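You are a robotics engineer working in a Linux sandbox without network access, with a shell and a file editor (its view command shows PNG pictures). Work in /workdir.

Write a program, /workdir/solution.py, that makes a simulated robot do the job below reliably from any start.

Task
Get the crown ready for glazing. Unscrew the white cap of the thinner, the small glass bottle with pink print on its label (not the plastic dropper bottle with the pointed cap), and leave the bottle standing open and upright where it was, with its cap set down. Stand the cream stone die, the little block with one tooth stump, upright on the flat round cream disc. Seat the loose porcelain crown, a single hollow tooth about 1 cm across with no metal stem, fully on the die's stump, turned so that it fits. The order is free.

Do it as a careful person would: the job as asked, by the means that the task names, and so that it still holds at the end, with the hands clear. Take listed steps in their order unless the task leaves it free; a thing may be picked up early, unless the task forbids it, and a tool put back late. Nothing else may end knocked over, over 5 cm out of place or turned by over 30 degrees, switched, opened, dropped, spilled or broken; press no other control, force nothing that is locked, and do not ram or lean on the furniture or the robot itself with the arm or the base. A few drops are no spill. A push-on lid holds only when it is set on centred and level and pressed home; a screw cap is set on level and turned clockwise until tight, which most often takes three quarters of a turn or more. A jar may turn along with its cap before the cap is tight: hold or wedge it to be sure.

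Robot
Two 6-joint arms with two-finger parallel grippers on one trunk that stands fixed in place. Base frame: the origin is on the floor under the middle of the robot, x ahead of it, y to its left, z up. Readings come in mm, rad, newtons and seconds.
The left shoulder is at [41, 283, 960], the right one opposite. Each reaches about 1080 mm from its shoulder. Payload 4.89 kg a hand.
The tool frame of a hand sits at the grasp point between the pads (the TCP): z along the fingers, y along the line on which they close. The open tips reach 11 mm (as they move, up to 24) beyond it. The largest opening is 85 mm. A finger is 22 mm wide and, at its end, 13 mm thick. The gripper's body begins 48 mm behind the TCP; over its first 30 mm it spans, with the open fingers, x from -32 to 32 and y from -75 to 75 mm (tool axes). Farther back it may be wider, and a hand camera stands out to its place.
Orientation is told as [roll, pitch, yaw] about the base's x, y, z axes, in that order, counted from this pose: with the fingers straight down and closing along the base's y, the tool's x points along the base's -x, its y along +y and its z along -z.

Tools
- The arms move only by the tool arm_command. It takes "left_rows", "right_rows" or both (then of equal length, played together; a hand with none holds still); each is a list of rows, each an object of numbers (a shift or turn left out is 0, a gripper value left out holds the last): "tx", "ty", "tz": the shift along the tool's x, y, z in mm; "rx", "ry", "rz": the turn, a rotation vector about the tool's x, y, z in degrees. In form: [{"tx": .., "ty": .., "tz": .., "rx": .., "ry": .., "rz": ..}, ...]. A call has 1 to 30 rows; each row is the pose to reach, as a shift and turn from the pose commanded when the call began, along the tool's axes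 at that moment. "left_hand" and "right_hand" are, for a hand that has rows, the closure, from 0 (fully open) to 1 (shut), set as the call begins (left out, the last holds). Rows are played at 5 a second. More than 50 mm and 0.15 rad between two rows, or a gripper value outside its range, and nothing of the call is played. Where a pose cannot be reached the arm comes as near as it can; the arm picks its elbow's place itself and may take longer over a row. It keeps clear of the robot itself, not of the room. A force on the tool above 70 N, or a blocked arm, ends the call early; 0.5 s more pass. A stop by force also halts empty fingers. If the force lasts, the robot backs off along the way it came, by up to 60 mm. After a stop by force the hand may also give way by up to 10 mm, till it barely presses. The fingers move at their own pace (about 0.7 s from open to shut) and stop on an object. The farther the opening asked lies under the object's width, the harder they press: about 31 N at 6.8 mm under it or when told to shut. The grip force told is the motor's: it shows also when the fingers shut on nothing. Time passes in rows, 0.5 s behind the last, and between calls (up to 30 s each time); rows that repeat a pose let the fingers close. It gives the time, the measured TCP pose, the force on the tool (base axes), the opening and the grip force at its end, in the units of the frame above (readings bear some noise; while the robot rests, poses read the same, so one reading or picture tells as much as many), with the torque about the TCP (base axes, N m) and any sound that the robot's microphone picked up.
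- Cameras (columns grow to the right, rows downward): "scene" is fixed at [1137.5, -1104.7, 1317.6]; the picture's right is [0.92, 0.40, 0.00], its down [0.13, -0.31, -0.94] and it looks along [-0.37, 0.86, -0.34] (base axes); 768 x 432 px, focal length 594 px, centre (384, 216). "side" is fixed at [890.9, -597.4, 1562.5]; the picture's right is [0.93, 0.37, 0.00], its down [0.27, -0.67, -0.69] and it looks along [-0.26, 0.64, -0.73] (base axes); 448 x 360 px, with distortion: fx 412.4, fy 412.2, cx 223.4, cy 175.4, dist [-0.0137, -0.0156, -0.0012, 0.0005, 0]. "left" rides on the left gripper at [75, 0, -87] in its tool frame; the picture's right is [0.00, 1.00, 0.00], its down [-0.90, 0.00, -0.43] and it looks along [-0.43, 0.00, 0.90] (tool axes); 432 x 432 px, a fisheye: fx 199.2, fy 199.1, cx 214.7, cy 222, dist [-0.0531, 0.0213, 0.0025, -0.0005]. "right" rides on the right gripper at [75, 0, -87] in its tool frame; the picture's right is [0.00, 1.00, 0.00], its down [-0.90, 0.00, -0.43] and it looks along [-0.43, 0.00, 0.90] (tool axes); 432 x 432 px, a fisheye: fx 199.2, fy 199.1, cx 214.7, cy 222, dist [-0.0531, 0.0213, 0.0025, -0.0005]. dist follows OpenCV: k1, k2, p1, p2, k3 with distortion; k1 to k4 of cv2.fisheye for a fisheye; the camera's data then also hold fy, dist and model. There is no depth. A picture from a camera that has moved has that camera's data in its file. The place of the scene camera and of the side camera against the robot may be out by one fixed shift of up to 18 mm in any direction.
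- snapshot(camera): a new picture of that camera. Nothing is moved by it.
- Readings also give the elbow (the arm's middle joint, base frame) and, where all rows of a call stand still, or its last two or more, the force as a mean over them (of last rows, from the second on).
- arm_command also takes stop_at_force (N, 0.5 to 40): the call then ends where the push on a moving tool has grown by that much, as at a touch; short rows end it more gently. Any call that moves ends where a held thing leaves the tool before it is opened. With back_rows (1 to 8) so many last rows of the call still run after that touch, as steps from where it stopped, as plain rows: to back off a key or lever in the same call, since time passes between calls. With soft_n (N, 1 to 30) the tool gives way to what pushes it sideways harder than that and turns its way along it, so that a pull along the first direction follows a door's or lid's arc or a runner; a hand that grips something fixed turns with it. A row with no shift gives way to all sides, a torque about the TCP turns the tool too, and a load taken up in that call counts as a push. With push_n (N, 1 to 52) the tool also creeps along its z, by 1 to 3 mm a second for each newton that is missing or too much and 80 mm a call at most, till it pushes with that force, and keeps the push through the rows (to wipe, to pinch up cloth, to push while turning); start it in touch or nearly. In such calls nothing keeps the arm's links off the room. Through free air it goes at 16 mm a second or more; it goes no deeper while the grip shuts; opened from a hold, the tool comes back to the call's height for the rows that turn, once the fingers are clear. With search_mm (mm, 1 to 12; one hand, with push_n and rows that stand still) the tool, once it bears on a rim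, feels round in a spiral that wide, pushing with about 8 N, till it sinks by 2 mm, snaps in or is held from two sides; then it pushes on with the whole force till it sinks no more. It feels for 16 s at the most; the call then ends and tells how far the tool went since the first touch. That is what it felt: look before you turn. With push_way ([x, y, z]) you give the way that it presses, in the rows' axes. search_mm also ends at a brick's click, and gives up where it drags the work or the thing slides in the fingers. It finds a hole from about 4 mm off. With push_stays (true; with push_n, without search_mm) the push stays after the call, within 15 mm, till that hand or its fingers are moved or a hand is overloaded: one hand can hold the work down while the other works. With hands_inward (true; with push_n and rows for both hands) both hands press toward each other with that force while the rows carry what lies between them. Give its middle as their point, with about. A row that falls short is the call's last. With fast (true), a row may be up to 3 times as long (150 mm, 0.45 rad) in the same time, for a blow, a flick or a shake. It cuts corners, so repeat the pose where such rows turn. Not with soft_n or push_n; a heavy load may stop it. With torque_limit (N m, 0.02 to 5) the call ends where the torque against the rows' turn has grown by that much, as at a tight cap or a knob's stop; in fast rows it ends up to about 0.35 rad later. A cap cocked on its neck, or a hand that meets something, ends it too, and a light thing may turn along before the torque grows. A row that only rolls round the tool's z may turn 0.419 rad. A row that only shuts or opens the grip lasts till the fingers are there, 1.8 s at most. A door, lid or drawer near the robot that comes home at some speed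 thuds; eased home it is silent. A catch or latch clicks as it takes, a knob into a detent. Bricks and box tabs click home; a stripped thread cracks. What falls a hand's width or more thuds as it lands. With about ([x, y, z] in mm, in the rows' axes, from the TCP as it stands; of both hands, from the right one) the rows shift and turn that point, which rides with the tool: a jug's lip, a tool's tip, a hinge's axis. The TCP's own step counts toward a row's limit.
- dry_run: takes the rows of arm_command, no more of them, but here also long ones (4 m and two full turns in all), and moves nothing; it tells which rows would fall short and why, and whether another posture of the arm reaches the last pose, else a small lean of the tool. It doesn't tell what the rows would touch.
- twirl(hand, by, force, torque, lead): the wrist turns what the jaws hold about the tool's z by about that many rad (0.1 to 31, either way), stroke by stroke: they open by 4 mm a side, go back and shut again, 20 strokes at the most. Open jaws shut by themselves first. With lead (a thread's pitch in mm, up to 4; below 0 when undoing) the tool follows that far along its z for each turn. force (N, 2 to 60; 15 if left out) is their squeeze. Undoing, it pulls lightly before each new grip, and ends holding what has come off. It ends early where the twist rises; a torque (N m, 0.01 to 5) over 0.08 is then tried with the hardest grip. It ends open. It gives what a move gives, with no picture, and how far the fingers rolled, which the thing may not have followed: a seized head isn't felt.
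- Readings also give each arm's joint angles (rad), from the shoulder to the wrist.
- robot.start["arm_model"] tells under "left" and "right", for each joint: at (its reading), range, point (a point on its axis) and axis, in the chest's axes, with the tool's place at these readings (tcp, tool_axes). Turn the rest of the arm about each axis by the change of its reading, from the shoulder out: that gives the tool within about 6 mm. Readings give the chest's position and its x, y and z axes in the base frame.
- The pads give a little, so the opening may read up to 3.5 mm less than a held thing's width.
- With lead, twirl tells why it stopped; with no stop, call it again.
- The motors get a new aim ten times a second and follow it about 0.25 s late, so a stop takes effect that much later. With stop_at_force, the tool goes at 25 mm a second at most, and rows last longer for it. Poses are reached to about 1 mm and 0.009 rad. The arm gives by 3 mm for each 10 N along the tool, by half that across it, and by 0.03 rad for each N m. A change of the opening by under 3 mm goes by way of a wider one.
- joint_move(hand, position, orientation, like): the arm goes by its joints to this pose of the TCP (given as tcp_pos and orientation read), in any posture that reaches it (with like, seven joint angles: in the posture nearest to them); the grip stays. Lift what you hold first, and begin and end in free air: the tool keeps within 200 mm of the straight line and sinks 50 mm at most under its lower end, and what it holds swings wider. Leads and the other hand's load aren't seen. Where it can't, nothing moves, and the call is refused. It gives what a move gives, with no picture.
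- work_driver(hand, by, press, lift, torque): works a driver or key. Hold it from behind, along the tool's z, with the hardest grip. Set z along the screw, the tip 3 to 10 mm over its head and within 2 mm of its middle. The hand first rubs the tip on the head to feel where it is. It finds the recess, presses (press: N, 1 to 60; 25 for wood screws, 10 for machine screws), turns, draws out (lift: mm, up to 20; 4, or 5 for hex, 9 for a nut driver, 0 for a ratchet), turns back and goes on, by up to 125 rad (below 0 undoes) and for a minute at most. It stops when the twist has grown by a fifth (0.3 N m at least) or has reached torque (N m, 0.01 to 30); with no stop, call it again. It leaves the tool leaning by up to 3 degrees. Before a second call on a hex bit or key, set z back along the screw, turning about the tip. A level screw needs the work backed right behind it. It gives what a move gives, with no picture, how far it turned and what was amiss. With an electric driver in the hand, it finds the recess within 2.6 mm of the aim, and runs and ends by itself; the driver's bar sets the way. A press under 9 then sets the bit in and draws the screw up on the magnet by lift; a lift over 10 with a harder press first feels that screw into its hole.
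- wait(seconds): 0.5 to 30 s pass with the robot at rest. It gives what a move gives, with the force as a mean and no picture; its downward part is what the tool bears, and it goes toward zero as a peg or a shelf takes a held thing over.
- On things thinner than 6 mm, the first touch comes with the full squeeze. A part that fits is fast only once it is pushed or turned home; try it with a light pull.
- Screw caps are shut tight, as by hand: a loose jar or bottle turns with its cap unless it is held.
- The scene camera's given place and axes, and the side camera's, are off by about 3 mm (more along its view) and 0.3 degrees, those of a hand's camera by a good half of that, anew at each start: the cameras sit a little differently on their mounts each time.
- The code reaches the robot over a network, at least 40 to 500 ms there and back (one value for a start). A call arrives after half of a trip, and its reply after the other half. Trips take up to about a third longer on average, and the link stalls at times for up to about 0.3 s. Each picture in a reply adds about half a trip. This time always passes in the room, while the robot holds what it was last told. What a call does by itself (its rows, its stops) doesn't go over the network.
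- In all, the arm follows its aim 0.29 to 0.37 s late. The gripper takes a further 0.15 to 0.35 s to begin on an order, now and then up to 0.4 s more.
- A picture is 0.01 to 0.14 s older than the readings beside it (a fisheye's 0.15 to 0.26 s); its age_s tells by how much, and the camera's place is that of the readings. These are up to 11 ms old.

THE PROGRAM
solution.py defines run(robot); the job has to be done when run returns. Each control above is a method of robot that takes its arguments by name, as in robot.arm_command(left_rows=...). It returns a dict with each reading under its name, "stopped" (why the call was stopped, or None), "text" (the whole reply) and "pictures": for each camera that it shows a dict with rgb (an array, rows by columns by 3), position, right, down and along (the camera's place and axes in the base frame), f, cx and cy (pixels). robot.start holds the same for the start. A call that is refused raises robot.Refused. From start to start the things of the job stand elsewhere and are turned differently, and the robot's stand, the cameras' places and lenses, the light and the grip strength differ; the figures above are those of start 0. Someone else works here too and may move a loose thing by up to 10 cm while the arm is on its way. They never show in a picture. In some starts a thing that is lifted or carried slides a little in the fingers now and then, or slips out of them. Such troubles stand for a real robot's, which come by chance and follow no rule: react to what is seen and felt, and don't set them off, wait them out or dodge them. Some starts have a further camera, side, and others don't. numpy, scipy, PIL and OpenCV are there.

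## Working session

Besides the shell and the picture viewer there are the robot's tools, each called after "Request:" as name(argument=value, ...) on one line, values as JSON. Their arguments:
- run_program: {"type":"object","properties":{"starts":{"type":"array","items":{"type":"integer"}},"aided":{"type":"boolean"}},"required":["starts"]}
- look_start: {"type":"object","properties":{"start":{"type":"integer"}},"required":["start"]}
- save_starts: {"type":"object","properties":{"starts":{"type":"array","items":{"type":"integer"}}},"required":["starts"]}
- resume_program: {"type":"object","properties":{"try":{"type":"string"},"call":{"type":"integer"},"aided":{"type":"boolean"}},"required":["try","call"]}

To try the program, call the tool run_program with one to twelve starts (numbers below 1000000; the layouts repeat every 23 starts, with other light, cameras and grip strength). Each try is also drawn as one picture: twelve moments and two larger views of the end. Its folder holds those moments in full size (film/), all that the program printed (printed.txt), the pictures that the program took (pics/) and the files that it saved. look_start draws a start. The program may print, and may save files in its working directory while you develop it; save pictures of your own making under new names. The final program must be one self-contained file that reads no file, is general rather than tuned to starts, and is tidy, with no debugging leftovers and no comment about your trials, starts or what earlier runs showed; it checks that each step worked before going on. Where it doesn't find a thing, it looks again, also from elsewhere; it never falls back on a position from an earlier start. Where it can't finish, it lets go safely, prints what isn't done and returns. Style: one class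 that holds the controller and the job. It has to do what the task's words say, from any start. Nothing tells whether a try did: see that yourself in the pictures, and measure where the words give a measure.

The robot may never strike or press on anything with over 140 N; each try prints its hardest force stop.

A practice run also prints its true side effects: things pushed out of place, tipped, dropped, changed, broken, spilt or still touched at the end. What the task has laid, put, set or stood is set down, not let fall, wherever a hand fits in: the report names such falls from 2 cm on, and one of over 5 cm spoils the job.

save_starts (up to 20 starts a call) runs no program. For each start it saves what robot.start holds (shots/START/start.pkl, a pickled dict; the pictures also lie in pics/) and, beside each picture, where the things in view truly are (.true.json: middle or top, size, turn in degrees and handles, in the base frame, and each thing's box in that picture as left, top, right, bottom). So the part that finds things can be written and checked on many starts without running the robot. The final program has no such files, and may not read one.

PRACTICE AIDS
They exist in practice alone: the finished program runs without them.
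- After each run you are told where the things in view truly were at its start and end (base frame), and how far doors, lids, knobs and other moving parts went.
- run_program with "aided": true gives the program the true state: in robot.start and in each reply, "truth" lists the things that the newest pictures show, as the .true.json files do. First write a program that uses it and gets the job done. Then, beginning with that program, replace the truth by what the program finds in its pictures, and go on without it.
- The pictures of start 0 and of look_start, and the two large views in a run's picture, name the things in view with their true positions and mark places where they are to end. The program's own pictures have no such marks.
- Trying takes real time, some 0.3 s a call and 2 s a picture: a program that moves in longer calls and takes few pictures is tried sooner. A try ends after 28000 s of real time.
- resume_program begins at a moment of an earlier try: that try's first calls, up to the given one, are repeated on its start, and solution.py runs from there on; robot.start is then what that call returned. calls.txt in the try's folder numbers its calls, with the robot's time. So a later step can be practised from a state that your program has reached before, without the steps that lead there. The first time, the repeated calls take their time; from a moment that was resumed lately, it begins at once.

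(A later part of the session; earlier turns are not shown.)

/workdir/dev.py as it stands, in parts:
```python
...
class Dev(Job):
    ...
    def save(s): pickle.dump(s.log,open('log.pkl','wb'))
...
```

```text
truly, at the end (base frame, mm): thinner bottle middle [885.0, 8.0, 792.0], turned -45.0 degrees; stone die middle [820.0, -100.0, 781.0], turned 146.0 degrees; flat firing disc middle [820.0, -101.0, 764.0], turned 8.0 degrees; porcelain crown middle [825.0, -108.0, 791.0], turned 146.0 degrees; lid middle [769.0, -23.0, 767.0], turned -21.0 degrees; shade tab middle [901.0, 109.0, 762.0], turned 33.0 degrees; shade tab middle [911.0, 126.0, 762.0], turned 55.0 degrees; blue spatula middle [989.0, 20.0, 762.0], turned 132.0 degrees; shade tab middle [819.0, 187.0, 762.0], turned 46.0 degrees; paper tissue middle [1016.0, 109.0, 768.0]; blue spatula middle [1035.0, 108.0, 771.0], turned 71.0 degrees; syringe plunger middle [766.0, 249.0, 767.0], slid to -0.0 (shut 0.0, open 45.0); paper tissue middle [1045.0, 115.0, 769.0]; glass slab middle [1039.0, 123.0, 763.0], turned -52.0 degrees; lower lamp arm middle [601.0, 584.0, 1046.0], turned to -0.0 degrees (shut 0.0, open 25.0); stain brush middle [923.0, 255.0, 783.0], turned 31.0 degrees
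truly, parts that move: ceramic-tipped tweezers leaf turns from 0 (shut) to 4 (open) degrees: 4.5 at the start, 4.5 to 4.5 on the way, 4.5 at the end; syringe plunger slides from 0 (shut) to 45 (open) mm: -0 at the start, -0 to -0 on the way, -0 at the end; lamp head turns from 0 (shut) to 35 (open) degrees: -0 at the start, -0 to -0 on the way, -0 at the end; lower lamp arm turns from 0 (shut) to 25 (open) degrees: -0 at the start, -0 to -0 on the way, -0 at the end; lamp swivel turns from 0 (shut) to 100 (open) degrees: -0 at the start, -0 to -0 on the way, -0 at the end; upper lamp arm turns from 0 (shut) to 45 (open) degrees: -0 at the start, -0 to -0 on the way, -0 at the end; locking tweezers leaf turns from 0 (shut) to 4 (open) degrees: 4.5 at the start, 4.5 to 4.5 on the way, 4.5 at the end; tweezers slide lock slides from 0 (shut) to 80 (open) mm: 0 at the start, 0 to 0 on the way, 0 at the end

start 211: the program ran to its end; ended at 416 s after 200 calls; force stops 0; side effects: none; picture: runs/030_start211/film.png
truly, at the start (base frame, mm): thinner bottle middle [813.0, 7.0, 792.0], turned -45.0 degrees; stone die middle [777.0, 46.0, 773.0], turned -148.0 degrees; flat firing disc middle [859.0, -234.0, 764.0], turned 112.0 degrees; lamp head middle [660.0, 221.0, 1257.0], turned to -0.0 degrees (shut 0.0, open 35.0); lamp button middle [676.0, 182.0, 1302.0], slid to -0.0 (shut 0.0, open 3.0); upper lamp arm middle [584.0, 439.0, 1281.0], turned to -0.0 degrees (shut 0.0, open 45.0); glaze syringe middle [638.0, 303.0, 767.0], turned 137.0 degrees; syringe cap middle [601.0, 338.0, 767.0], turned 137.0 degrees; ceramic-tipped tweezers leaf middle [652.0, 316.0, 767.0], turned to 4.5 degrees (shut 0.0, open 4.0); syringe plunger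 middle [695.0, 249.0, 767.0], slid to -0.0 (shut 0.0, open 45.0); ceramic-tipped tweezers middle [658.0, 316.0, 761.0], turned -45.0 degrees; lower lamp arm middle [530.0, 584.0, 1046.0], turned to -0.0 degrees (shut 0.0, open 25.0); shade tab middle [749.0, 187.0, 762.0], turned 46.0 degrees; shade guide middle [671.0, 402.0, 766.0], turned 5.0 degrees; thin glaze brush middle [757.0, 283.0, 762.0], turned -47.0 degrees; lid middle [813.0, 7.0, 820.0], turned -45.0 degrees
truly, at the end (base frame, mm): thinner bottle middle [813.0, 8.0, 792.0], turned -45.0 degrees; stone die middle [859.0, -233.0, 781.0], turned -130.0 degrees; flat firing disc middle [859.0, -234.0, 764.0], turned 112.0 degrees; lid middle [742.0, 22.0, 767.0], turned 12.0 degrees; shade tab middle [830.0, 109.0, 762.0], turned 33.0 degrees; porcelain crown middle [867.0, -229.0, 791.0], turned -129.0 degrees; shade tab middle [840.0, 126.0, 762.0], turned 55.0 degrees; blue spatula middle [918.0, 20.0, 762.0], turned 132.0 degrees; shade tab middle [749.0, 187.0, 762.0], turned 46.0 degrees; lower lamp arm middle [530.0, 584.0, 1046.0], turned to -0.0 degrees (shut 0.0, open 25.0); paper tissue middle [945.0, 109.0, 768.0]; blue spatula middle [964.0, 108.0, 771.0], turned 71.0 degrees; syringe plunger middle [695.0, 249.0, 767.0], slid to -0.0 (shut 0.0, open 45.0); paper tissue middle [974.0, 115.0, 769.0]; glass slab middle [969.0, 123.0, 763.0], turned -52.0 degrees; stain brush middle [852.0, 255.0, 783.0], turned 31.0 degrees
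truly, parts that move: lamp head turns from 0 (shut) to 35 (open) degrees: -0 at the start, -0 to -0 on the way, -0 at the end; lamp button slides from 0 (shut) to 3 (open) mm: -0 at the start, -0 to -0 on the way, -0 at the end; upper lamp arm turns from 0 (shut) to 45 (open) degrees: -0 at the start, -0 to -0 on the way, -0 at the end; ceramic-tipped tweezers leaf turns from 0 (shut) to 4 (open) degrees: 4.5 at the start, 4.5 to 4.5 on the way, 4.5 at the end; syringe plunger slides from 0 (shut) to 45 (open) mm: -0 at the start, -0 to -0 on the way, -0 at the end; lower lamp arm turns from 0 (shut) to 25 (open) degrees: -0 at the start, -0 to -0 on the way, -0 at the end; lamp swivel turns from 0 (shut) to 100 (open) degrees: -0 at the start, -0 to -0 on the way, -0 at the end; powder jar lid turns from 0 (shut) to 170 (open) degrees: 128 at the start, 128 to 128 on the way, 128 at the end

start 212: the program ran to its end; ended at 556 s after 279 calls; force stops 0; side effects: none; picture: runs/030_start212/film.png
truly, at the start (base frame, mm): thinner bottle middle [849.0, 42.0, 792.0], turned -45.0 degrees; stone die middle [774.0, 146.0, 773.0], turned 38.0 degrees; flat firing disc middle [918.0, -146.0, 764.0], turned -21.0 degrees; lamp head middle [695.0, 257.0, 1257.0], turned to -0.0 degrees (shut 0.0, open 35.0); syringe cap middle [636.0, 374.0, 767.0], turned 137.0 degrees; glaze syringe middle [673.0, 339.0, 767.0], turned 137.0 degrees; porcelain crown middle [700.0, 177.0, 765.0], turned -45.0 degrees; ceramic-tipped tweezers leaf middle [688.0, 352.0, 767.0], turned to 4.5 degrees (shut 0.0, open 4.0); ceramic-tipped tweezers middle [694.0, 351.0, 761.0], turned -45.0 degrees; syringe plunger middle [730.0, 285.0, 767.0], slid to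 -0.0 (shut 0.0, open 45.0); lower lamp arm middle [565.0, 619.0, 1046.0], turned to -0.0 degrees (shut 0.0, open 25.0); lid middle [849.0, 42.0, 820.0], turned -45.0 degrees; shade tab middle [784.0, 222.0, 762.0], turned 46.0 degrees; shade guide middle [706.0, 438.0, 766.0], turned 5.0 degrees; thin glaze brush middle [792.0, 318.0, 762.0], turned -47.0 degrees; mixing paper middle [837.0, 368.0, 780.0]
truly, at the end (base frame, mm): thinner bottle middle [848.0, 41.0, 792.0], turned -45.0 degrees; stone die middle [917.0, -146.0, 781.0], turned -30.0 degrees; flat firing disc middle [919.0, -146.0, 764.0], turned -21.0 degrees; lid middle [772.0, -33.0, 767.0], turned -15.0 degrees; porcelain crown middle [912.0, -138.0, 791.0], turned -31.0 degrees; shade tab middle [866.0, 144.0, 762.0], turned 33.0 degrees; shade tab middle [876.0, 161.0, 762.0], turned 55.0 degrees; blue spatula middle [954.0, 56.0, 762.0], turned 132.0 degrees; shade tab middle [784.0, 222.0, 762.0], turned 46.0 degrees; paper tissue middle [981.0, 144.0, 768.0]; blue spatula middle [999.0, 144.0, 771.0], turned 71.0 degrees; syringe plunger middle [730.0, 285.0, 767.0], slid to -0.0 (shut 0.0, open 45.0); lower lamp arm middle [565.0, 619.0, 1046.0], turned to -0.0 degrees (shut 0.0, open 25.0); paper tissue middle [1009.0, 150.0, 769.0]; glass slab middle [1004.0, 158.0, 763.0], turned -52.0 degrees; stain brush middle [887.0, 291.0, 783.0], turned 31.0 degrees
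truly, parts that move: lamp head turns from 0 (shut) to 35 (open) degrees: -0 at the start, -0 to -0 on the way, -0 at the end; ceramic-tipped tweezers leaf turns from 0 (shut) to 4 (open) degrees: 4.5 at the start, 4.5 to 4.5 on the way, 4.5 at the end; syringe plunger slides from 0 (shut) to 45 (open) mm: -0 at the start, -0 to -0 on the way, -0 at the end; lower lamp arm turns from 0 (shut) to 25 (open) degrees: -0 at the start, -0 to -0 on the way, -0 at the end; lamp swivel turns from 0 (shut) to 100 (open) degrees: -0 at the start, -0 to -0 on the way, -0 at the end; locking tweezers leaf turns from 0 (shut) to 4 (open) degrees: 4.5 at the start, 4.5 to 4.5 on the way, 4.5 at the end; powder jar lid turns from 0 (shut) to 170 (open) degrees: 128 at the start, 128 to 128 on the way, 128 at the end; tweezers slide lock slides from 0 (shut) to 80 (open) mm: 0 at the start, 0 to 0 on the way, 0 at the end

start 213: the program ran to its end; ended at 419 s after 205 calls; force stops 0; side effects: none; picture: runs/030_start213/film.png
truly, at the start (base frame, mm): thinner bottle middle [813.0, -64.0, 792.0], turned -45.0 degrees; stone die middle [786.0, -133.0, 773.0], turned -139.0 degrees; flat firing disc middle [810.0, -212.0, 764.0], turned 17.0 degrees; lamp head middle [660.0, 151.0, 1257.0], turned to -0.0 degrees (shut 0.0, open 35.0); syringe cap middle [601.0, 268.0, 767.0], turned 137.0 degrees; glaze syringe middle [638.0, 233.0, 767.0], turned 137.0 degrees; ceramic-tipped tweezers leaf middle [652.0, 246.0, 767.0], turned to 4.5 degrees (shut 0.0, open 4.0); ceramic-tipped tweezers middle [658.0, 245.0, 761.0], turned -45.0 degrees; lower lamp arm middle [530.0, 513.0, 1046.0], turned to -0.0 degrees (shut 0.0, open 25.0); syringe plunger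 middle [695.0, 179.0, 767.0], slid to -0.0 (shut 0.0, open 45.0); shade guide middle [671.0, 332.0, 766.0], turned 5.0 degrees; porcelain crown middle [665.0, 71.0, 765.0], turned -45.0 degrees; thin glaze brush middle [757.0, 212.0, 762.0], turned -47.0 degrees; shade tab middle [749.0, 116.0, 762.0], turned 46.0 degrees; mixing paper middle [802.0, 262.0, 780.0]; lamp swivel middle [553.0, 519.0, 813.0], turned to -0.0 degrees (shut 0.0, open 100.0)
truly, at the end (base frame, mm): thinner bottle middle [813.0, -64.0, 792.0], turned -46.0 degrees; stone die middle [809.0, -211.0, 781.0], turned -134.0 degrees; flat firing disc middle [811.0, -212.0, 764.0], turned 17.0 degrees; lid middle [743.0, -50.0, 767.0], turned 14.0 degrees; porcelain crown middle [818.0, -207.0, 791.0], turned -135.0 degrees; shade tab middle [830.0, 38.0, 762.0], turned 33.0 degrees; lower lamp arm middle [530.0, 513.0, 1046.0], turned to -0.0 degrees (shut 0.0, open 25.0); shade tab middle [840.0, 55.0, 762.0], turned 55.0 degrees; blue spatula middle [918.0, -51.0, 762.0], turned 132.0 degrees; shade tab middle [749.0, 116.0, 762.0], turned 46.0 degrees; paper tissue middle [945.0, 38.0, 768.0]; blue spatula middle [964.0, 37.0, 771.0], turned 71.0 degrees; lamp swivel middle [553.0, 519.0, 813.0], turned to -0.0 degrees (shut 0.0, open 100.0); syringe plunger middle [695.0, 179.0, 767.0], slid to -0.0 (shut 0.0, open 45.0); paper tissue middle [974.0, 44.0, 769.0]; glass slab middle [969.0, 52.0, 763.0], turned -52.0 degrees
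truly, parts that move: lamp head turns from 0 (shut) to 35 (open) degrees: -0 at the start, -0 to -0 on the way, -0 at the end; ceramic-tipped tweezers leaf turns from 0 (shut) to 4 (open) degrees: 4.5 at the start, 4.5 to 4.5 on the way, 4.5 at the end; lower lamp arm turns from 0 (shut) to 25 (open) degrees: -0 at the start, -0 to -0 on the way, -0 at the end; syringe plunger slides from 0 (shut) to 45 (open) mm: -0 at the start, -0 to -0 on the way, -0 at the end; lamp swivel turns from 0 (shut) to 100 (open) degrees: -0 at the start, -0 to -0 on the way, -0 at the end; powder jar lid turns from 0 (shut) to 170 (open) degrees: 128 at the start, 128 to 128 on the way, 128 at the end; tweezers slide lock slides from 0 (shut) to 80 (open) mm: 0 at the start, 0 to 0 on the way, 0 at the end; locking tweezers leaf turns from 0 (shut) to 4 (open) degrees: 4.5 at the start, 4.5 to 4.5 on the way, 4.5 at the end

start 214: the program ran to its end; ended at 664 s after 321 calls; force stops 0; side effects: none; picture: runs/030_start214/film.png
truly, at the start (base frame, mm): thinner bottle middle [849.0, 42.0, 792.0], turned -45.0 degrees; stone die middle [568.0, 190.0, 773.0], turned -116.0 degrees; flat firing disc middle [888.0, -173.0, 764.0], turned 35.0 degrees; lamp head middle [695.0, 257.0, 1257.0], turned to -0.0 degrees (shut 0.0, open 35.0); glaze syringe middle [673.0, 339.0, 767.0], turned 137.0 degrees; lower lamp arm middle [565.0, 619.0, 1046.0], turned to -0.0 degrees (shut 0.0, open 25.0); ceramic-tipped tweezers leaf middle [688.0, 352.0, 767.0], turned to 4.5 degrees (shut 0.0, open 4.0); ceramic-tipped tweezers middle [694.0, 351.0, 761.0], turned -45.0 degrees; porcelain crown middle [700.0, 177.0, 765.0], turned -45.0 degrees; syringe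 plunger middle [730.0, 285.0, 767.0], slid to -0.0 (shut 0.0, open 45.0); shade guide middle [706.0, 438.0, 766.0], turned 5.0 degrees; lid middle [849.0, 42.0, 820.0], turned -45.0 degrees; shade tab middle [784.0, 222.0, 762.0], turned 46.0 degrees; thin glaze brush middle [792.0, 318.0, 762.0], turned -47.0 degrees; lamp swivel middle [589.0, 626.0, 813.0], turned to -0.0 degrees (shut 0.0, open 100.0)
truly, at the end (base frame, mm): thinner bottle middle [849.0, 42.0, 792.0], turned -44.0 degrees; stone die middle [906.0, -94.0, 781.0], turned -93.0 degrees; flat firing disc middle [907.0, -96.0, 764.0], turned 34.0 degrees; lid middle [753.0, -10.0, 767.0], turned -21.0 degrees; porcelain crown middle [911.0, -86.0, 791.0], turned -94.0 degrees; shade tab middle [866.0, 144.0, 762.0], turned 33.0 degrees; shade tab middle [876.0, 161.0, 762.0], turned 55.0 degrees; blue spatula middle [954.0, 56.0, 762.0], turned 132.0 degrees; shade tab middle [784.0, 222.0, 762.0], turned 46.0 degrees; paper tissue middle [981.0, 144.0, 768.0]; blue spatula middle [999.0, 144.0, 771.0], turned 71.0 degrees; syringe plunger middle [730.0, 285.0, 767.0], slid to -0.0 (shut 0.0, open 45.0); paper tissue middle [1009.0, 150.0, 769.0]; lower lamp arm middle [565.0, 619.0, 1046.0], turned to -0.0 degrees (shut 0.0, open 25.0); glass slab middle [1004.0, 158.0, 763.0], turned -52.0 degrees; stain brush middle [887.0, 291.0, 783.0], turned 31.0 degrees
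truly, parts that move: lamp head turns from 0 (shut) to 35 (open) degrees: -0 at the start, -0 to -0 on the way, -0 at the end; lower lamp arm turns from 0 (shut) to 25 (open) degrees: -0 at the start, -0 to -0 on the way, -0 at the end; ceramic-tipped tweezers leaf turns from 0 (shut) to 4 (open) degrees: 4.5 at the start, 4.5 to 4.5 on the way, 4.5 at the end; syringe plunger slides from 0 (shut) to 45 (open) mm: -0 at the start, -0 to -0 on the way, -0 at the end; lamp swivel turns from 0 (shut) to 100 (open) degrees: -0 at the start, -0 to -0 on the way, -0 at the end; locking tweezers leaf turns from 0 (shut) to 4 (open) degrees: 4.5 at the start, 4.5 to 4.5 on the way, 4.5 at the end; tweezers slide lock slides from 0 (shut) to 80 (open) mm: 0 at the start, 0 to 0 on the way, 0 at the end; powder jar lid turns from 0 (shut) to 170 (open) degrees: 128 at the start, 128 to 128 on the way, 128 at the end
stand_die: the disc is no longer seen where it was

start 215: the program ran to its end; ended at 547 s after 304 calls; force stops 0; side effects: none; picture: runs/030_start215/film.png
truly, at the start (base frame, mm): thinner bottle middle [884.0, -63.0, 792.0], turned -45.0 degrees; stone die middle [736.0, -73.0, 773.0], turned -28.0 degrees; flat firing disc middle [883.0, -154.0, 764.0], turned -52.0 degrees; lamp head middle [730.0, 151.0, 1257.0], turned to -0.0 degrees (shut 0.0, open 35.0); syringe cap middle [672.0, 268.0, 767.0], turned 137.0 degrees; glaze syringe middle [709.0, 233.0, 767.0], turned 137.0 degrees; lower lamp arm middle [600.0, 513.0, 1046.0], turned to -0.0 degrees (shut 0.0, open 25.0); ceramic-tipped tweezers leaf middle [723.0, 246.0, 767.0], turned to 4.5 degrees (shut 0.0, open 4.0); ceramic-tipped tweezers middle [729.0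, 245.0, 761.0], turned -45.0 degrees; lamp button middle [747.0, 111.0, 1302.0], slid to -0.0 (shut 0.0, open 3.0); syringe plunger middle [766.0, 179.0, 767.0], slid to -0.0 (shut 0.0, open 45.0); porcelain crown middle [735.0, 71.0, 765.0], turned -45.0 degrees; shade guide middle [742.0, 332.0, 766.0], turned 6.0 degrees; shade tab middle [819.0, 116.0, 762.0], turned 46.0 degrees; thin glaze brush middle [827.0, 212.0, 762.0], turned -47.0 degrees; lamp swivel middle [624.0, 520.0, 813.0], turned to -0.0 degrees (shut 0.0, open 100.0)
truly, at the end (base frame, mm): thinner bottle middle [883.0, -63.0, 792.0], turned -45.0 degrees; stone die middle [919.0, -194.0, 781.0], turned -14.0 degrees; flat firing disc middle [918.0, -194.0, 764.0], turned -51.0 degrees; lid middle [811.0, -136.0, 767.0], turned -20.0 degrees; porcelain crown middle [911.0, -188.0, 791.0], turned -16.0 degrees; shade tab middle [901.0, 38.0, 762.0], turned 33.0 degrees; shade tab middle [911.0, 55.0, 762.0], turned 55.0 degrees; blue spatula middle [989.0, -50.0, 762.0], turned 132.0 degrees; shade tab middle [819.0, 116.0, 762.0], turned 46.0 degrees; lower lamp arm middle [600.0, 513.0, 1046.0], turned to -0.0 degrees (shut 0.0, open 25.0); paper tissue middle [1016.0, 38.0, 768.0]; blue spatula middle [1034.0, 38.0, 771.0], turned 71.0 degrees; syringe plunger middle [766.0, 179.0, 767.0], slid to -0.0 (shut 0.0, open 45.0); paper tissue middle [1045.0, 45.0, 769.0]; glass slab middle [1039.0, 53.0, 763.0], turned -52.0 degrees; stain brush middle [923.0, 185.0, 783.0], turned 31.0 degrees
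truly, parts that move: lamp head turns from 0 (shut) to 35 (open) degrees: -0 at the start, -0 to -0 on the way, -0 at the end; lower lamp arm turns from 0 (shut) to 25 (open) degrees: -0 at the start, -0 to -0 on the way, -0 at the end; ceramic-tipped tweezers leaf turns from 0 (shut) to 4 (open) degrees: 4.5 at the start, 4.5 to 4.5 on the way, 4.5 at the end; lamp button slides from 0 (shut) to 3 (open) mm: -0 at the start, -0 to -0 on the way, -0 at the end; syringe plunger slides from 0 (shut) to 45 (open) mm: -0 at the start, -0 to -0 on the way, -0 at the end; lamp swivel turns from 0 (shut) to 100 (open) degrees: -0 at the start, -0 to -0 on the way, -0 at the end; locking tweezers leaf turns from 0 (shut) to 4 (open) degrees: 4.5 at the start, 4.5 to 4.5 on the way, 4.5 at the end; powder jar lid turns from 0 (shut) to 170 (open) degrees: 128 at the start, 128 to 128 on the way, 128 at the end

start 216: the program ran to its end; ended at 536 s after 268 calls; force stops 0; side effects: none; picture: runs/030_start216/film.png
truly, at the start (base frame, mm): thinner bottle middle [849.0, -99.0, 792.0], turned -45.0 degrees; stone die middle [533.0, -7.0, 773.0], turned -140.0 degrees; flat firing disc middle [850.0, -301.0, 764.0], turned 94.0 degrees; lamp head middle [695.0, 115.0, 1257.0], turned to -0.0 degrees (shut 0.0, open 35.0); lower lamp arm middle [565.0, 478.0, 1046.0], turned to -0.0 degrees (shut 0.0, open 25.0); syringe cap middle [636.0, 233.0, 767.0], turned 137.0 degrees; lamp button middle [712.0, 76.0, 1302.0], slid to -0.0 (shut 0.0, open 3.0); glaze syringe middle [673.0, 198.0, 767.0], turned 137.0 degrees; ceramic-tipped tweezers leaf middle [688.0, 211.0, 767.0], turned to 4.5 degrees (shut 0.0, open 4.0); ceramic-tipped tweezers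 middle [693.0, 210.0, 761.0], turned -45.0 degrees; syringe plunger middle [730.0, 143.0, 767.0], slid to -0.0 (shut 0.0, open 45.0); shade guide middle [706.0, 297.0, 766.0], turned 6.0 degrees; porcelain crown middle [700.0, 36.0, 765.0], turned -45.0 degrees; lid middle [849.0, -99.0, 820.0], turned -45.0 degrees; thin glaze brush middle [792.0, 177.0, 762.0], turned -47.0 degrees; shade tab middle [784.0, 81.0, 762.0], turned 46.0 degrees
truly, at the end (base frame, mm): thinner bottle middle [849.0, -98.0, 792.0], turned -45.0 degrees; stone die middle [821.0, -207.0, 781.0], turned -134.0 degrees; flat firing disc middle [820.0, -208.0, 764.0], turned 95.0 degrees; porcelain crown middle [830.0, -204.0, 791.0], turned -132.0 degrees; lid middle [776.0, -87.0, 767.0], turned 15.0 degrees; shade tab middle [866.0, 3.0, 762.0], turned 33.0 degrees; shade tab middle [876.0, 20.0, 762.0], turned 55.0 degrees; lower lamp arm middle [565.0, 478.0, 1046.0], turned to -0.0 degrees (shut 0.0, open 25.0); blue spatula middle [954.0, -86.0, 762.0], turned 132.0 degrees; shade tab middle [784.0, 81.0, 762.0], turned 46.0 degrees; paper tissue middle [981.0, 3.0, 768.0]; blue spatula middle [999.0, 3.0, 771.0], turned 71.0 degrees; syringe plunger middle [730.0, 143.0, 767.0], slid to -0.0 (shut 0.0, open 45.0); lamp swivel middle [589.0, 484.0, 813.0], turned to -0.0 degrees (shut 0.0, open 100.0); paper tissue middle [1009.0, 9.0, 769.0]; glass slab middle [1004.0, 17.0, 763.0], turned -52.0 degrees
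truly, parts that move: lamp head turns from 0 (shut) to 35 (open) degrees: -0 at the start, -0 to -0 on the way, -0 at the end; lower lamp arm turns from 0 (shut) to 25 (open) degrees: -0 at the start, -0 to -0 on the way, -0 at the end; lamp button slides from 0 (shut) to 3 (open) mm: -0 at the start, -0 to -0 on the way, -0 at the end; ceramic-tipped tweezers leaf turns from 0 (shut) to 4 (open) degrees: 4.5 at the start, 4.5 to 4.5 on the way, 4.5 at the end; syringe plunger slides from 0 (shut) to 45 (open) mm: -0 at the start, -0 to -0 on the way, -0 at the end; lamp swivel turns from 0 (shut) to 100 (open) degrees: -0 at the start, -0 to -0 on the way, -0 at the end; locking tweezers leaf turns from 0 (shut) to 4 (open) degrees: 4.5 at the start, 4.5 to 4.5 on the way, 4.5 at the end; powder jar lid turns from 0 (shut) to 170 (open) degrees: 128 at the start, 128 to 128 on the way, 128 at the end

start 217: the program ran to its end; ended at 435 s after 245 calls; force stops 0; side effects: none; picture: runs/030_start217/film.png
truly, at the start (base frame, mm): thinner bottle middle [884.0, 7.0, 792.0], turned -45.0 degrees; stone die middle [766.0, -15.0, 773.0], turned 37.0 degrees; flat firing disc middle [920.0, -194.0, 764.0], turned -95.0 degrees; lamp head middle [730.0, 221.0, 1257.0], turned to -0.0 degrees (shut 0.0, open 35.0); syringe cap middle [672.0, 338.0, 767.0], turned 137.0 degrees; glaze syringe middle [709.0, 303.0, 767.0], turned 137.0 degrees; ceramic-tipped tweezers leaf middle [723.0, 316.0, 767.0], turned to 4.5 degrees (shut 0.0, open 4.0); ceramic-tipped tweezers middle [729.0, 316.0, 761.0], turned -45.0 degrees; syringe plunger middle [766.0, 249.0, 767.0], slid to -0.0 (shut 0.0, open 45.0); lower lamp arm middle [601.0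, 584.0, 1046.0], turned to -0.0 degrees (shut 0.0, open 25.0); porcelain crown middle [735.0, 141.0, 765.0], turned -45.0 degrees; shade guide middle [742.0, 402.0, 766.0], turned 5.0 degrees; shade tab middle [819.0, 187.0, 762.0], turned 46.0 degrees; thin glaze brush middle [827.0, 283.0, 762.0], turned -47.0 degrees; mixing paper middle [873.0, 332.0, 780.0]; lamp swivel middle [624.0, 590.0, 813.0], turned to -0.0 degrees (shut 0.0, open 100.0)
truly, at the end (base frame, mm): thinner bottle middle [885.0, 6.0, 792.0], turned -43.0 degrees; stone die middle [922.0, -196.0, 781.0], turned 106.0 degrees; flat firing disc middle [920.0, -194.0, 764.0], turned -95.0 degrees; lid middle [768.0, -24.0, 767.0], turned -31.0 degrees; porcelain crown middle [921.0, -205.0, 791.0], turned 107.0 degrees; shade tab middle [901.0, 109.0, 762.0], turned 33.0 degrees; shade tab middle [911.0, 126.0, 762.0], turned 55.0 degrees; blue spatula middle [989.0, 20.0, 762.0], turned 132.0 degrees; shade tab middle [819.0, 187.0, 762.0], turned 46.0 degrees; paper tissue middle [1016.0, 109.0, 768.0]; blue spatula middle [1035.0, 108.0, 771.0], turned 71.0 degrees; syringe plunger middle [766.0, 249.0, 767.0], slid to -0.0 (shut 0.0, open 45.0); paper tissue middle [1045.0, 115.0, 769.0]; glass slab middle [1039.0, 123.0, 763.0], turned -52.0 degrees; lower lamp arm middle [601.0, 584.0, 1046.0], turned to -0.0 degrees (shut 0.0, open 25.0); stain brush middle [923.0, 255.0, 783.0], turned 31.0 degrees
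truly, parts that move: lamp head turns from 0 (shut) to 35 (open) degrees: -0 at the start, -0 to -0 on the way, -0 at the end; ceramic-tipped tweezers leaf turns from 0 (shut) to 4 (open) degrees: 4.5 at the start, 4.5 to 4.5 on the way, 4.5 at the end; syringe plunger slides from 0 (shut) to 45 (open) mm: -0 at the start, -0 to -0 on the way, -0 at the end; lower lamp arm turns from 0 (shut) to 25 (open) degrees: -0 at the start, -0 to -0 on the way, -0 at the end; lamp swivel turns from 0 (shut) to 100 (open) degrees: -0 at the start, -0 to -0 on the way, -0 at the end; locking tweezers leaf turns from 0 (shut) to 4 (open) degrees: 4.5 at the start, 4.5 to 4.5 on the way, 4.5 at the end; tweezers slide lock slides from 0 (shut) to 80 (open) mm: 0 at the start, 0 to 0 on the way, 0 at the end; powder jar lid turns from 0 (shut) to 170 (open) degrees: 128 at the start, 128 to 128 on the way, 128 at the end

start 218: the program ran to its end; ended at 544 s after 269 calls; force stops 0; side effects: none; picture: runs/030_start218/film.png
truly, at the start (base frame, mm): thinner bottle middle [813.0, -63.0, 792.0], turned -45.0 degrees; stone die middle [583.0, 16.0, 773.0], turned 98.0 degrees; flat firing disc middle [953.0, -285.0, 764.0], turned -106.0 degrees; lamp head middle [660.0, 151.0, 1257.0], turned to -0.0 degrees (shut 0.0, open 35.0); syringe cap middle [601.0, 268.0, 767.0], turned 137.0 degrees; glaze syringe middle [638.0, 233.0, 767.0], turned 137.0 degrees; lower lamp arm middle [530.0, 513.0, 1046.0], turned to -0.0 degrees (shut 0.0, open 25.0); ceramic-tipped tweezers leaf middle [652.0, 246.0, 767.0], turned to 4.5 degrees (shut 0.0, open 4.0); ceramic-tipped tweezers middle [658.0, 245.0, 761.0], turned -45.0 degrees; syringe plunger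 middle [695.0, 179.0, 767.0], slid to -0.0 (shut 0.0, open 45.0); porcelain crown middle [665.0, 71.0, 765.0], turned -45.0 degrees; shade guide middle [671.0, 332.0, 766.0], turned 6.0 degrees; shade tab middle [748.0, 116.0, 762.0], turned 46.0 degrees; thin glaze brush middle [757.0, 212.0, 762.0], turned -47.0 degrees; mixing paper middle [802.0, 262.0, 780.0]; palette lid middle [833.0, 222.0, 773.0], turned -48.0 degrees
truly, at the end (base frame, mm): thinner bottle middle [814.0, -63.0, 792.0], turned -45.0 degrees; stone die middle [954.0, -288.0, 781.0], turned 86.0 degrees; flat firing disc middle [954.0, -285.0, 764.0], turned -106.0 degrees; lid middle [743.0, -50.0, 767.0], turned 14.0 degrees; shade tab middle [830.0, 38.0, 762.0], turned 33.0 degrees; lower lamp arm middle [530.0, 513.0, 1046.0], turned to -0.0 degrees (shut 0.0, open 25.0); shade tab middle [840.0, 55.0, 762.0], turned 55.0 degrees; blue spatula middle [918.0, -50.0, 762.0], turned 132.0 degrees; shade tab middle [748.0, 116.0, 762.0], turned 46.0 degrees; porcelain crown middle [949.0, -296.0, 791.0], turned 84.0 degrees; paper tissue middle [945.0, 38.0, 768.0]; blue spatula middle [964.0, 38.0, 771.0], turned 71.0 degrees; lamp swivel middle [553.0, 520.0, 813.0], turned to -0.0 degrees (shut 0.0, open 100.0); syringe plunger middle [695.0, 179.0, 767.0], slid to -0.0 (shut 0.0, open 45.0); paper tissue middle [974.0, 45.0, 769.0]; glass slab middle [969.0, 53.0, 763.0], turned -52.0 degrees
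truly, parts that move: lamp head turns from 0 (shut) to 35 (open) degrees: -0 at the start, -0 to -0 on the way, -0 at the end; lower lamp arm turns from 0 (shut) to 25 (open) degrees: -0 at the start, -0 to -0 on the way, -0 at the end; ceramic-tipped tweezers leaf turns from 0 (shut) to 4 (open) degrees: 4.5 at the start, 4.5 to 4.5 on the way, 4.5 at the end; syringe plunger slides from 0 (shut) to 45 (open) mm: -0 at the start, -0 to -0 on the way, -0 at the end; lamp swivel turns from 0 (shut) to 100 (open) degrees: -0 at the start, -0 to -0 on the way, -0 at the end; powder jar lid turns from 0 (shut) to 170 (open) degrees: 128 at the start, 128 to 128 on the way, 128 at the end; tweezers slide lock slides from 0 (shut) to 80 (open) mm: 0 at the start, 0 to 0 on the way, 0 at the end; locking tweezers leaf turns from 0 (shut) to 4 (open) degrees: 4.5 at the start, 4.5 to 4.5 on the way, 4.5 at the end
```

View /workdir/runs/030_start209/film.png

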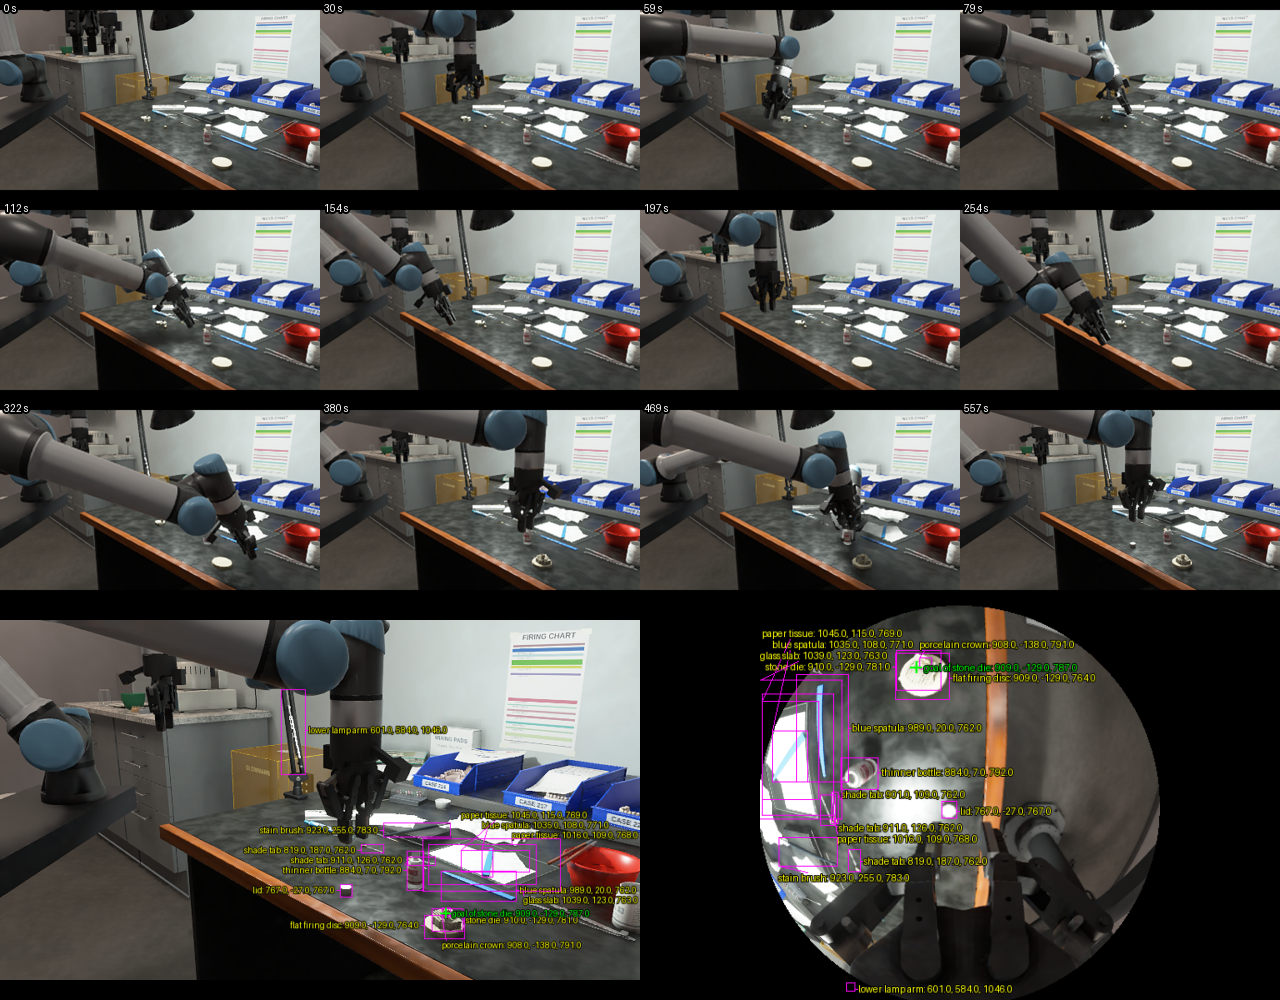

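```bash
cd /workdir; ls runs/030_start209 runs/030_start209/film; sed -n 40,125p runs/030_start209/calls.txt | cut -c1-220
```

```text
runs/030_start209:
calls.txt
film
film.png
pics
printed.txt
solution.py

runs/030_start209/film:
00_0s.png
01_30s.png
02_59s.png
03_79s.png
04_112s.png
05_154s.png
06_197s.png
07_254s.png
08_322s.png
09_380s.png
10_469s.png
11_557s.png
40 72.3 s wait
41 72.4 s snapshot
42 79.3 s dry_run
43 86.1 s arm_command
44 88.1 s arm_command
45 89.2 s wait
46 90.2 s wait
47 90.3 s snapshot
48 97.2 s dry_run
49 99.5 s arm_command
50 100.6 s wait
51 100.7 s snapshot
52 106.2 s dry_run
53 111.2 s arm_command
54 112.3 s wait
55 112.3 s snapshot
56 118.0 s dry_run
57 122.4 s arm_command
58 123.5 s wait
59 123.5 s snapshot
60 125.1 s dry_run
61 131.5 s arm_command
62 132.6 s wait
63 133.7 s arm_command
64 135.4 s arm_command
65 136.5 s arm_command
66 138.1 s arm_command
67 138.4 s dry_run
68 142.0 s arm_command
69 143.1 s wait
70 144.2 s wait
71 144.2 s snapshot
72 146.7 s dry_run
73 153.5 s arm_command
74 155.4 s arm_command
75 156.5 s wait
76 157.6 s wait
77 157.7 s snapshot
78 160.4 s dry_run
79 167.2 s arm_command
80 170.0 s arm_command
81 171.0 s arm_command
82 172.0 s wait
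83 172.1 s snapshot
84 173.5 s arm_command
85 174.6 s wait
86 175.7 s wait
87 175.8 s snapshot
88 177.2 s arm_command
89 178.3 s wait
90 179.4 s wait
91 179.5 s snapshot
92 186.3 s arm_command
93 187.2 s arm_command
94 188.3 s wait
95 188.4 s snapshot
96 189.8 s arm_command
97 190.9 s wait
98 192.0 s wait
99 192.1 s snapshot
100 193.5 s arm_command
101 194.6 s wait
102 195.7 s wait
103 195.8 s snapshot
104 197.2 s arm_command
105 198.2 s wait
106 198.3 s snapshot
107 199.7 s arm_command
108 200.8 s wait
109 201.9 s wait
110 202.0 s snapshot
111 203.4 s arm_command
112 204.4 s wait
113 204.5 s snapshot
114 214.4 s dry_run
115 219.0 s arm_command
116 220.1 s wait
117 220.1 s snapshot
118 221.9 s dry_run
119 226.8 s arm_command
120 227.9 s wait
121 228.0 s snapshot
122 229.7 s dry_run
123 234.7 s arm_command
124 235.8 s wait
125 235.9 s snapshot
```

```bash
cd /workdir && ls runs/030_start209/pics | grep png | tr '\n' ' '; cat runs/030_start209/printed.txt; python - <<'E'
from PIL import Image, ImageDraw
import glob
fs=sorted(glob.glob('runs/030_start209/pics/*right.png'))
print(len(fs))
sel=fs[8:20]
W=Image.new('RGB',(432*4,432*3))
for i,f in enumerate(sel):
    im=Image.open(f).convert('RGB'); ImageDraw.Draw(im).text((5,5),f.split('/')[-1],fill='yellow'); W.paste(im,(432*(i%4),432*(i//4)))
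W.save('v/a.png')
E
```

```text
000_left.png 000_right.png 000_scene.png 000_side.png 005_right.png 009_right.png 014_right.png 019_right.png 022_right.png 026_right.png 029_right.png 034_right.png 045_right.png 051_right.png 059_right.png 064_right.png 070_right.png 075_right.png 089_right.png 096_right.png 103_right.png 107_right.png 112_right.png 117_right.png 121_right.png 125_right.png 129_right.png 133_right.png 136_right.png 141_right.png 146_right.png 150_right.png 156_right.png 163_right.png 169_right.png 183_right.png 198_right.png 202_right.png 215_right.png 220_right.png 234_right.png 244_right.png 248_right.png 253_right.png 261_right.png 333_right.png 337_right.png seat_crown: the fingers met something on their way to the crown
44
```

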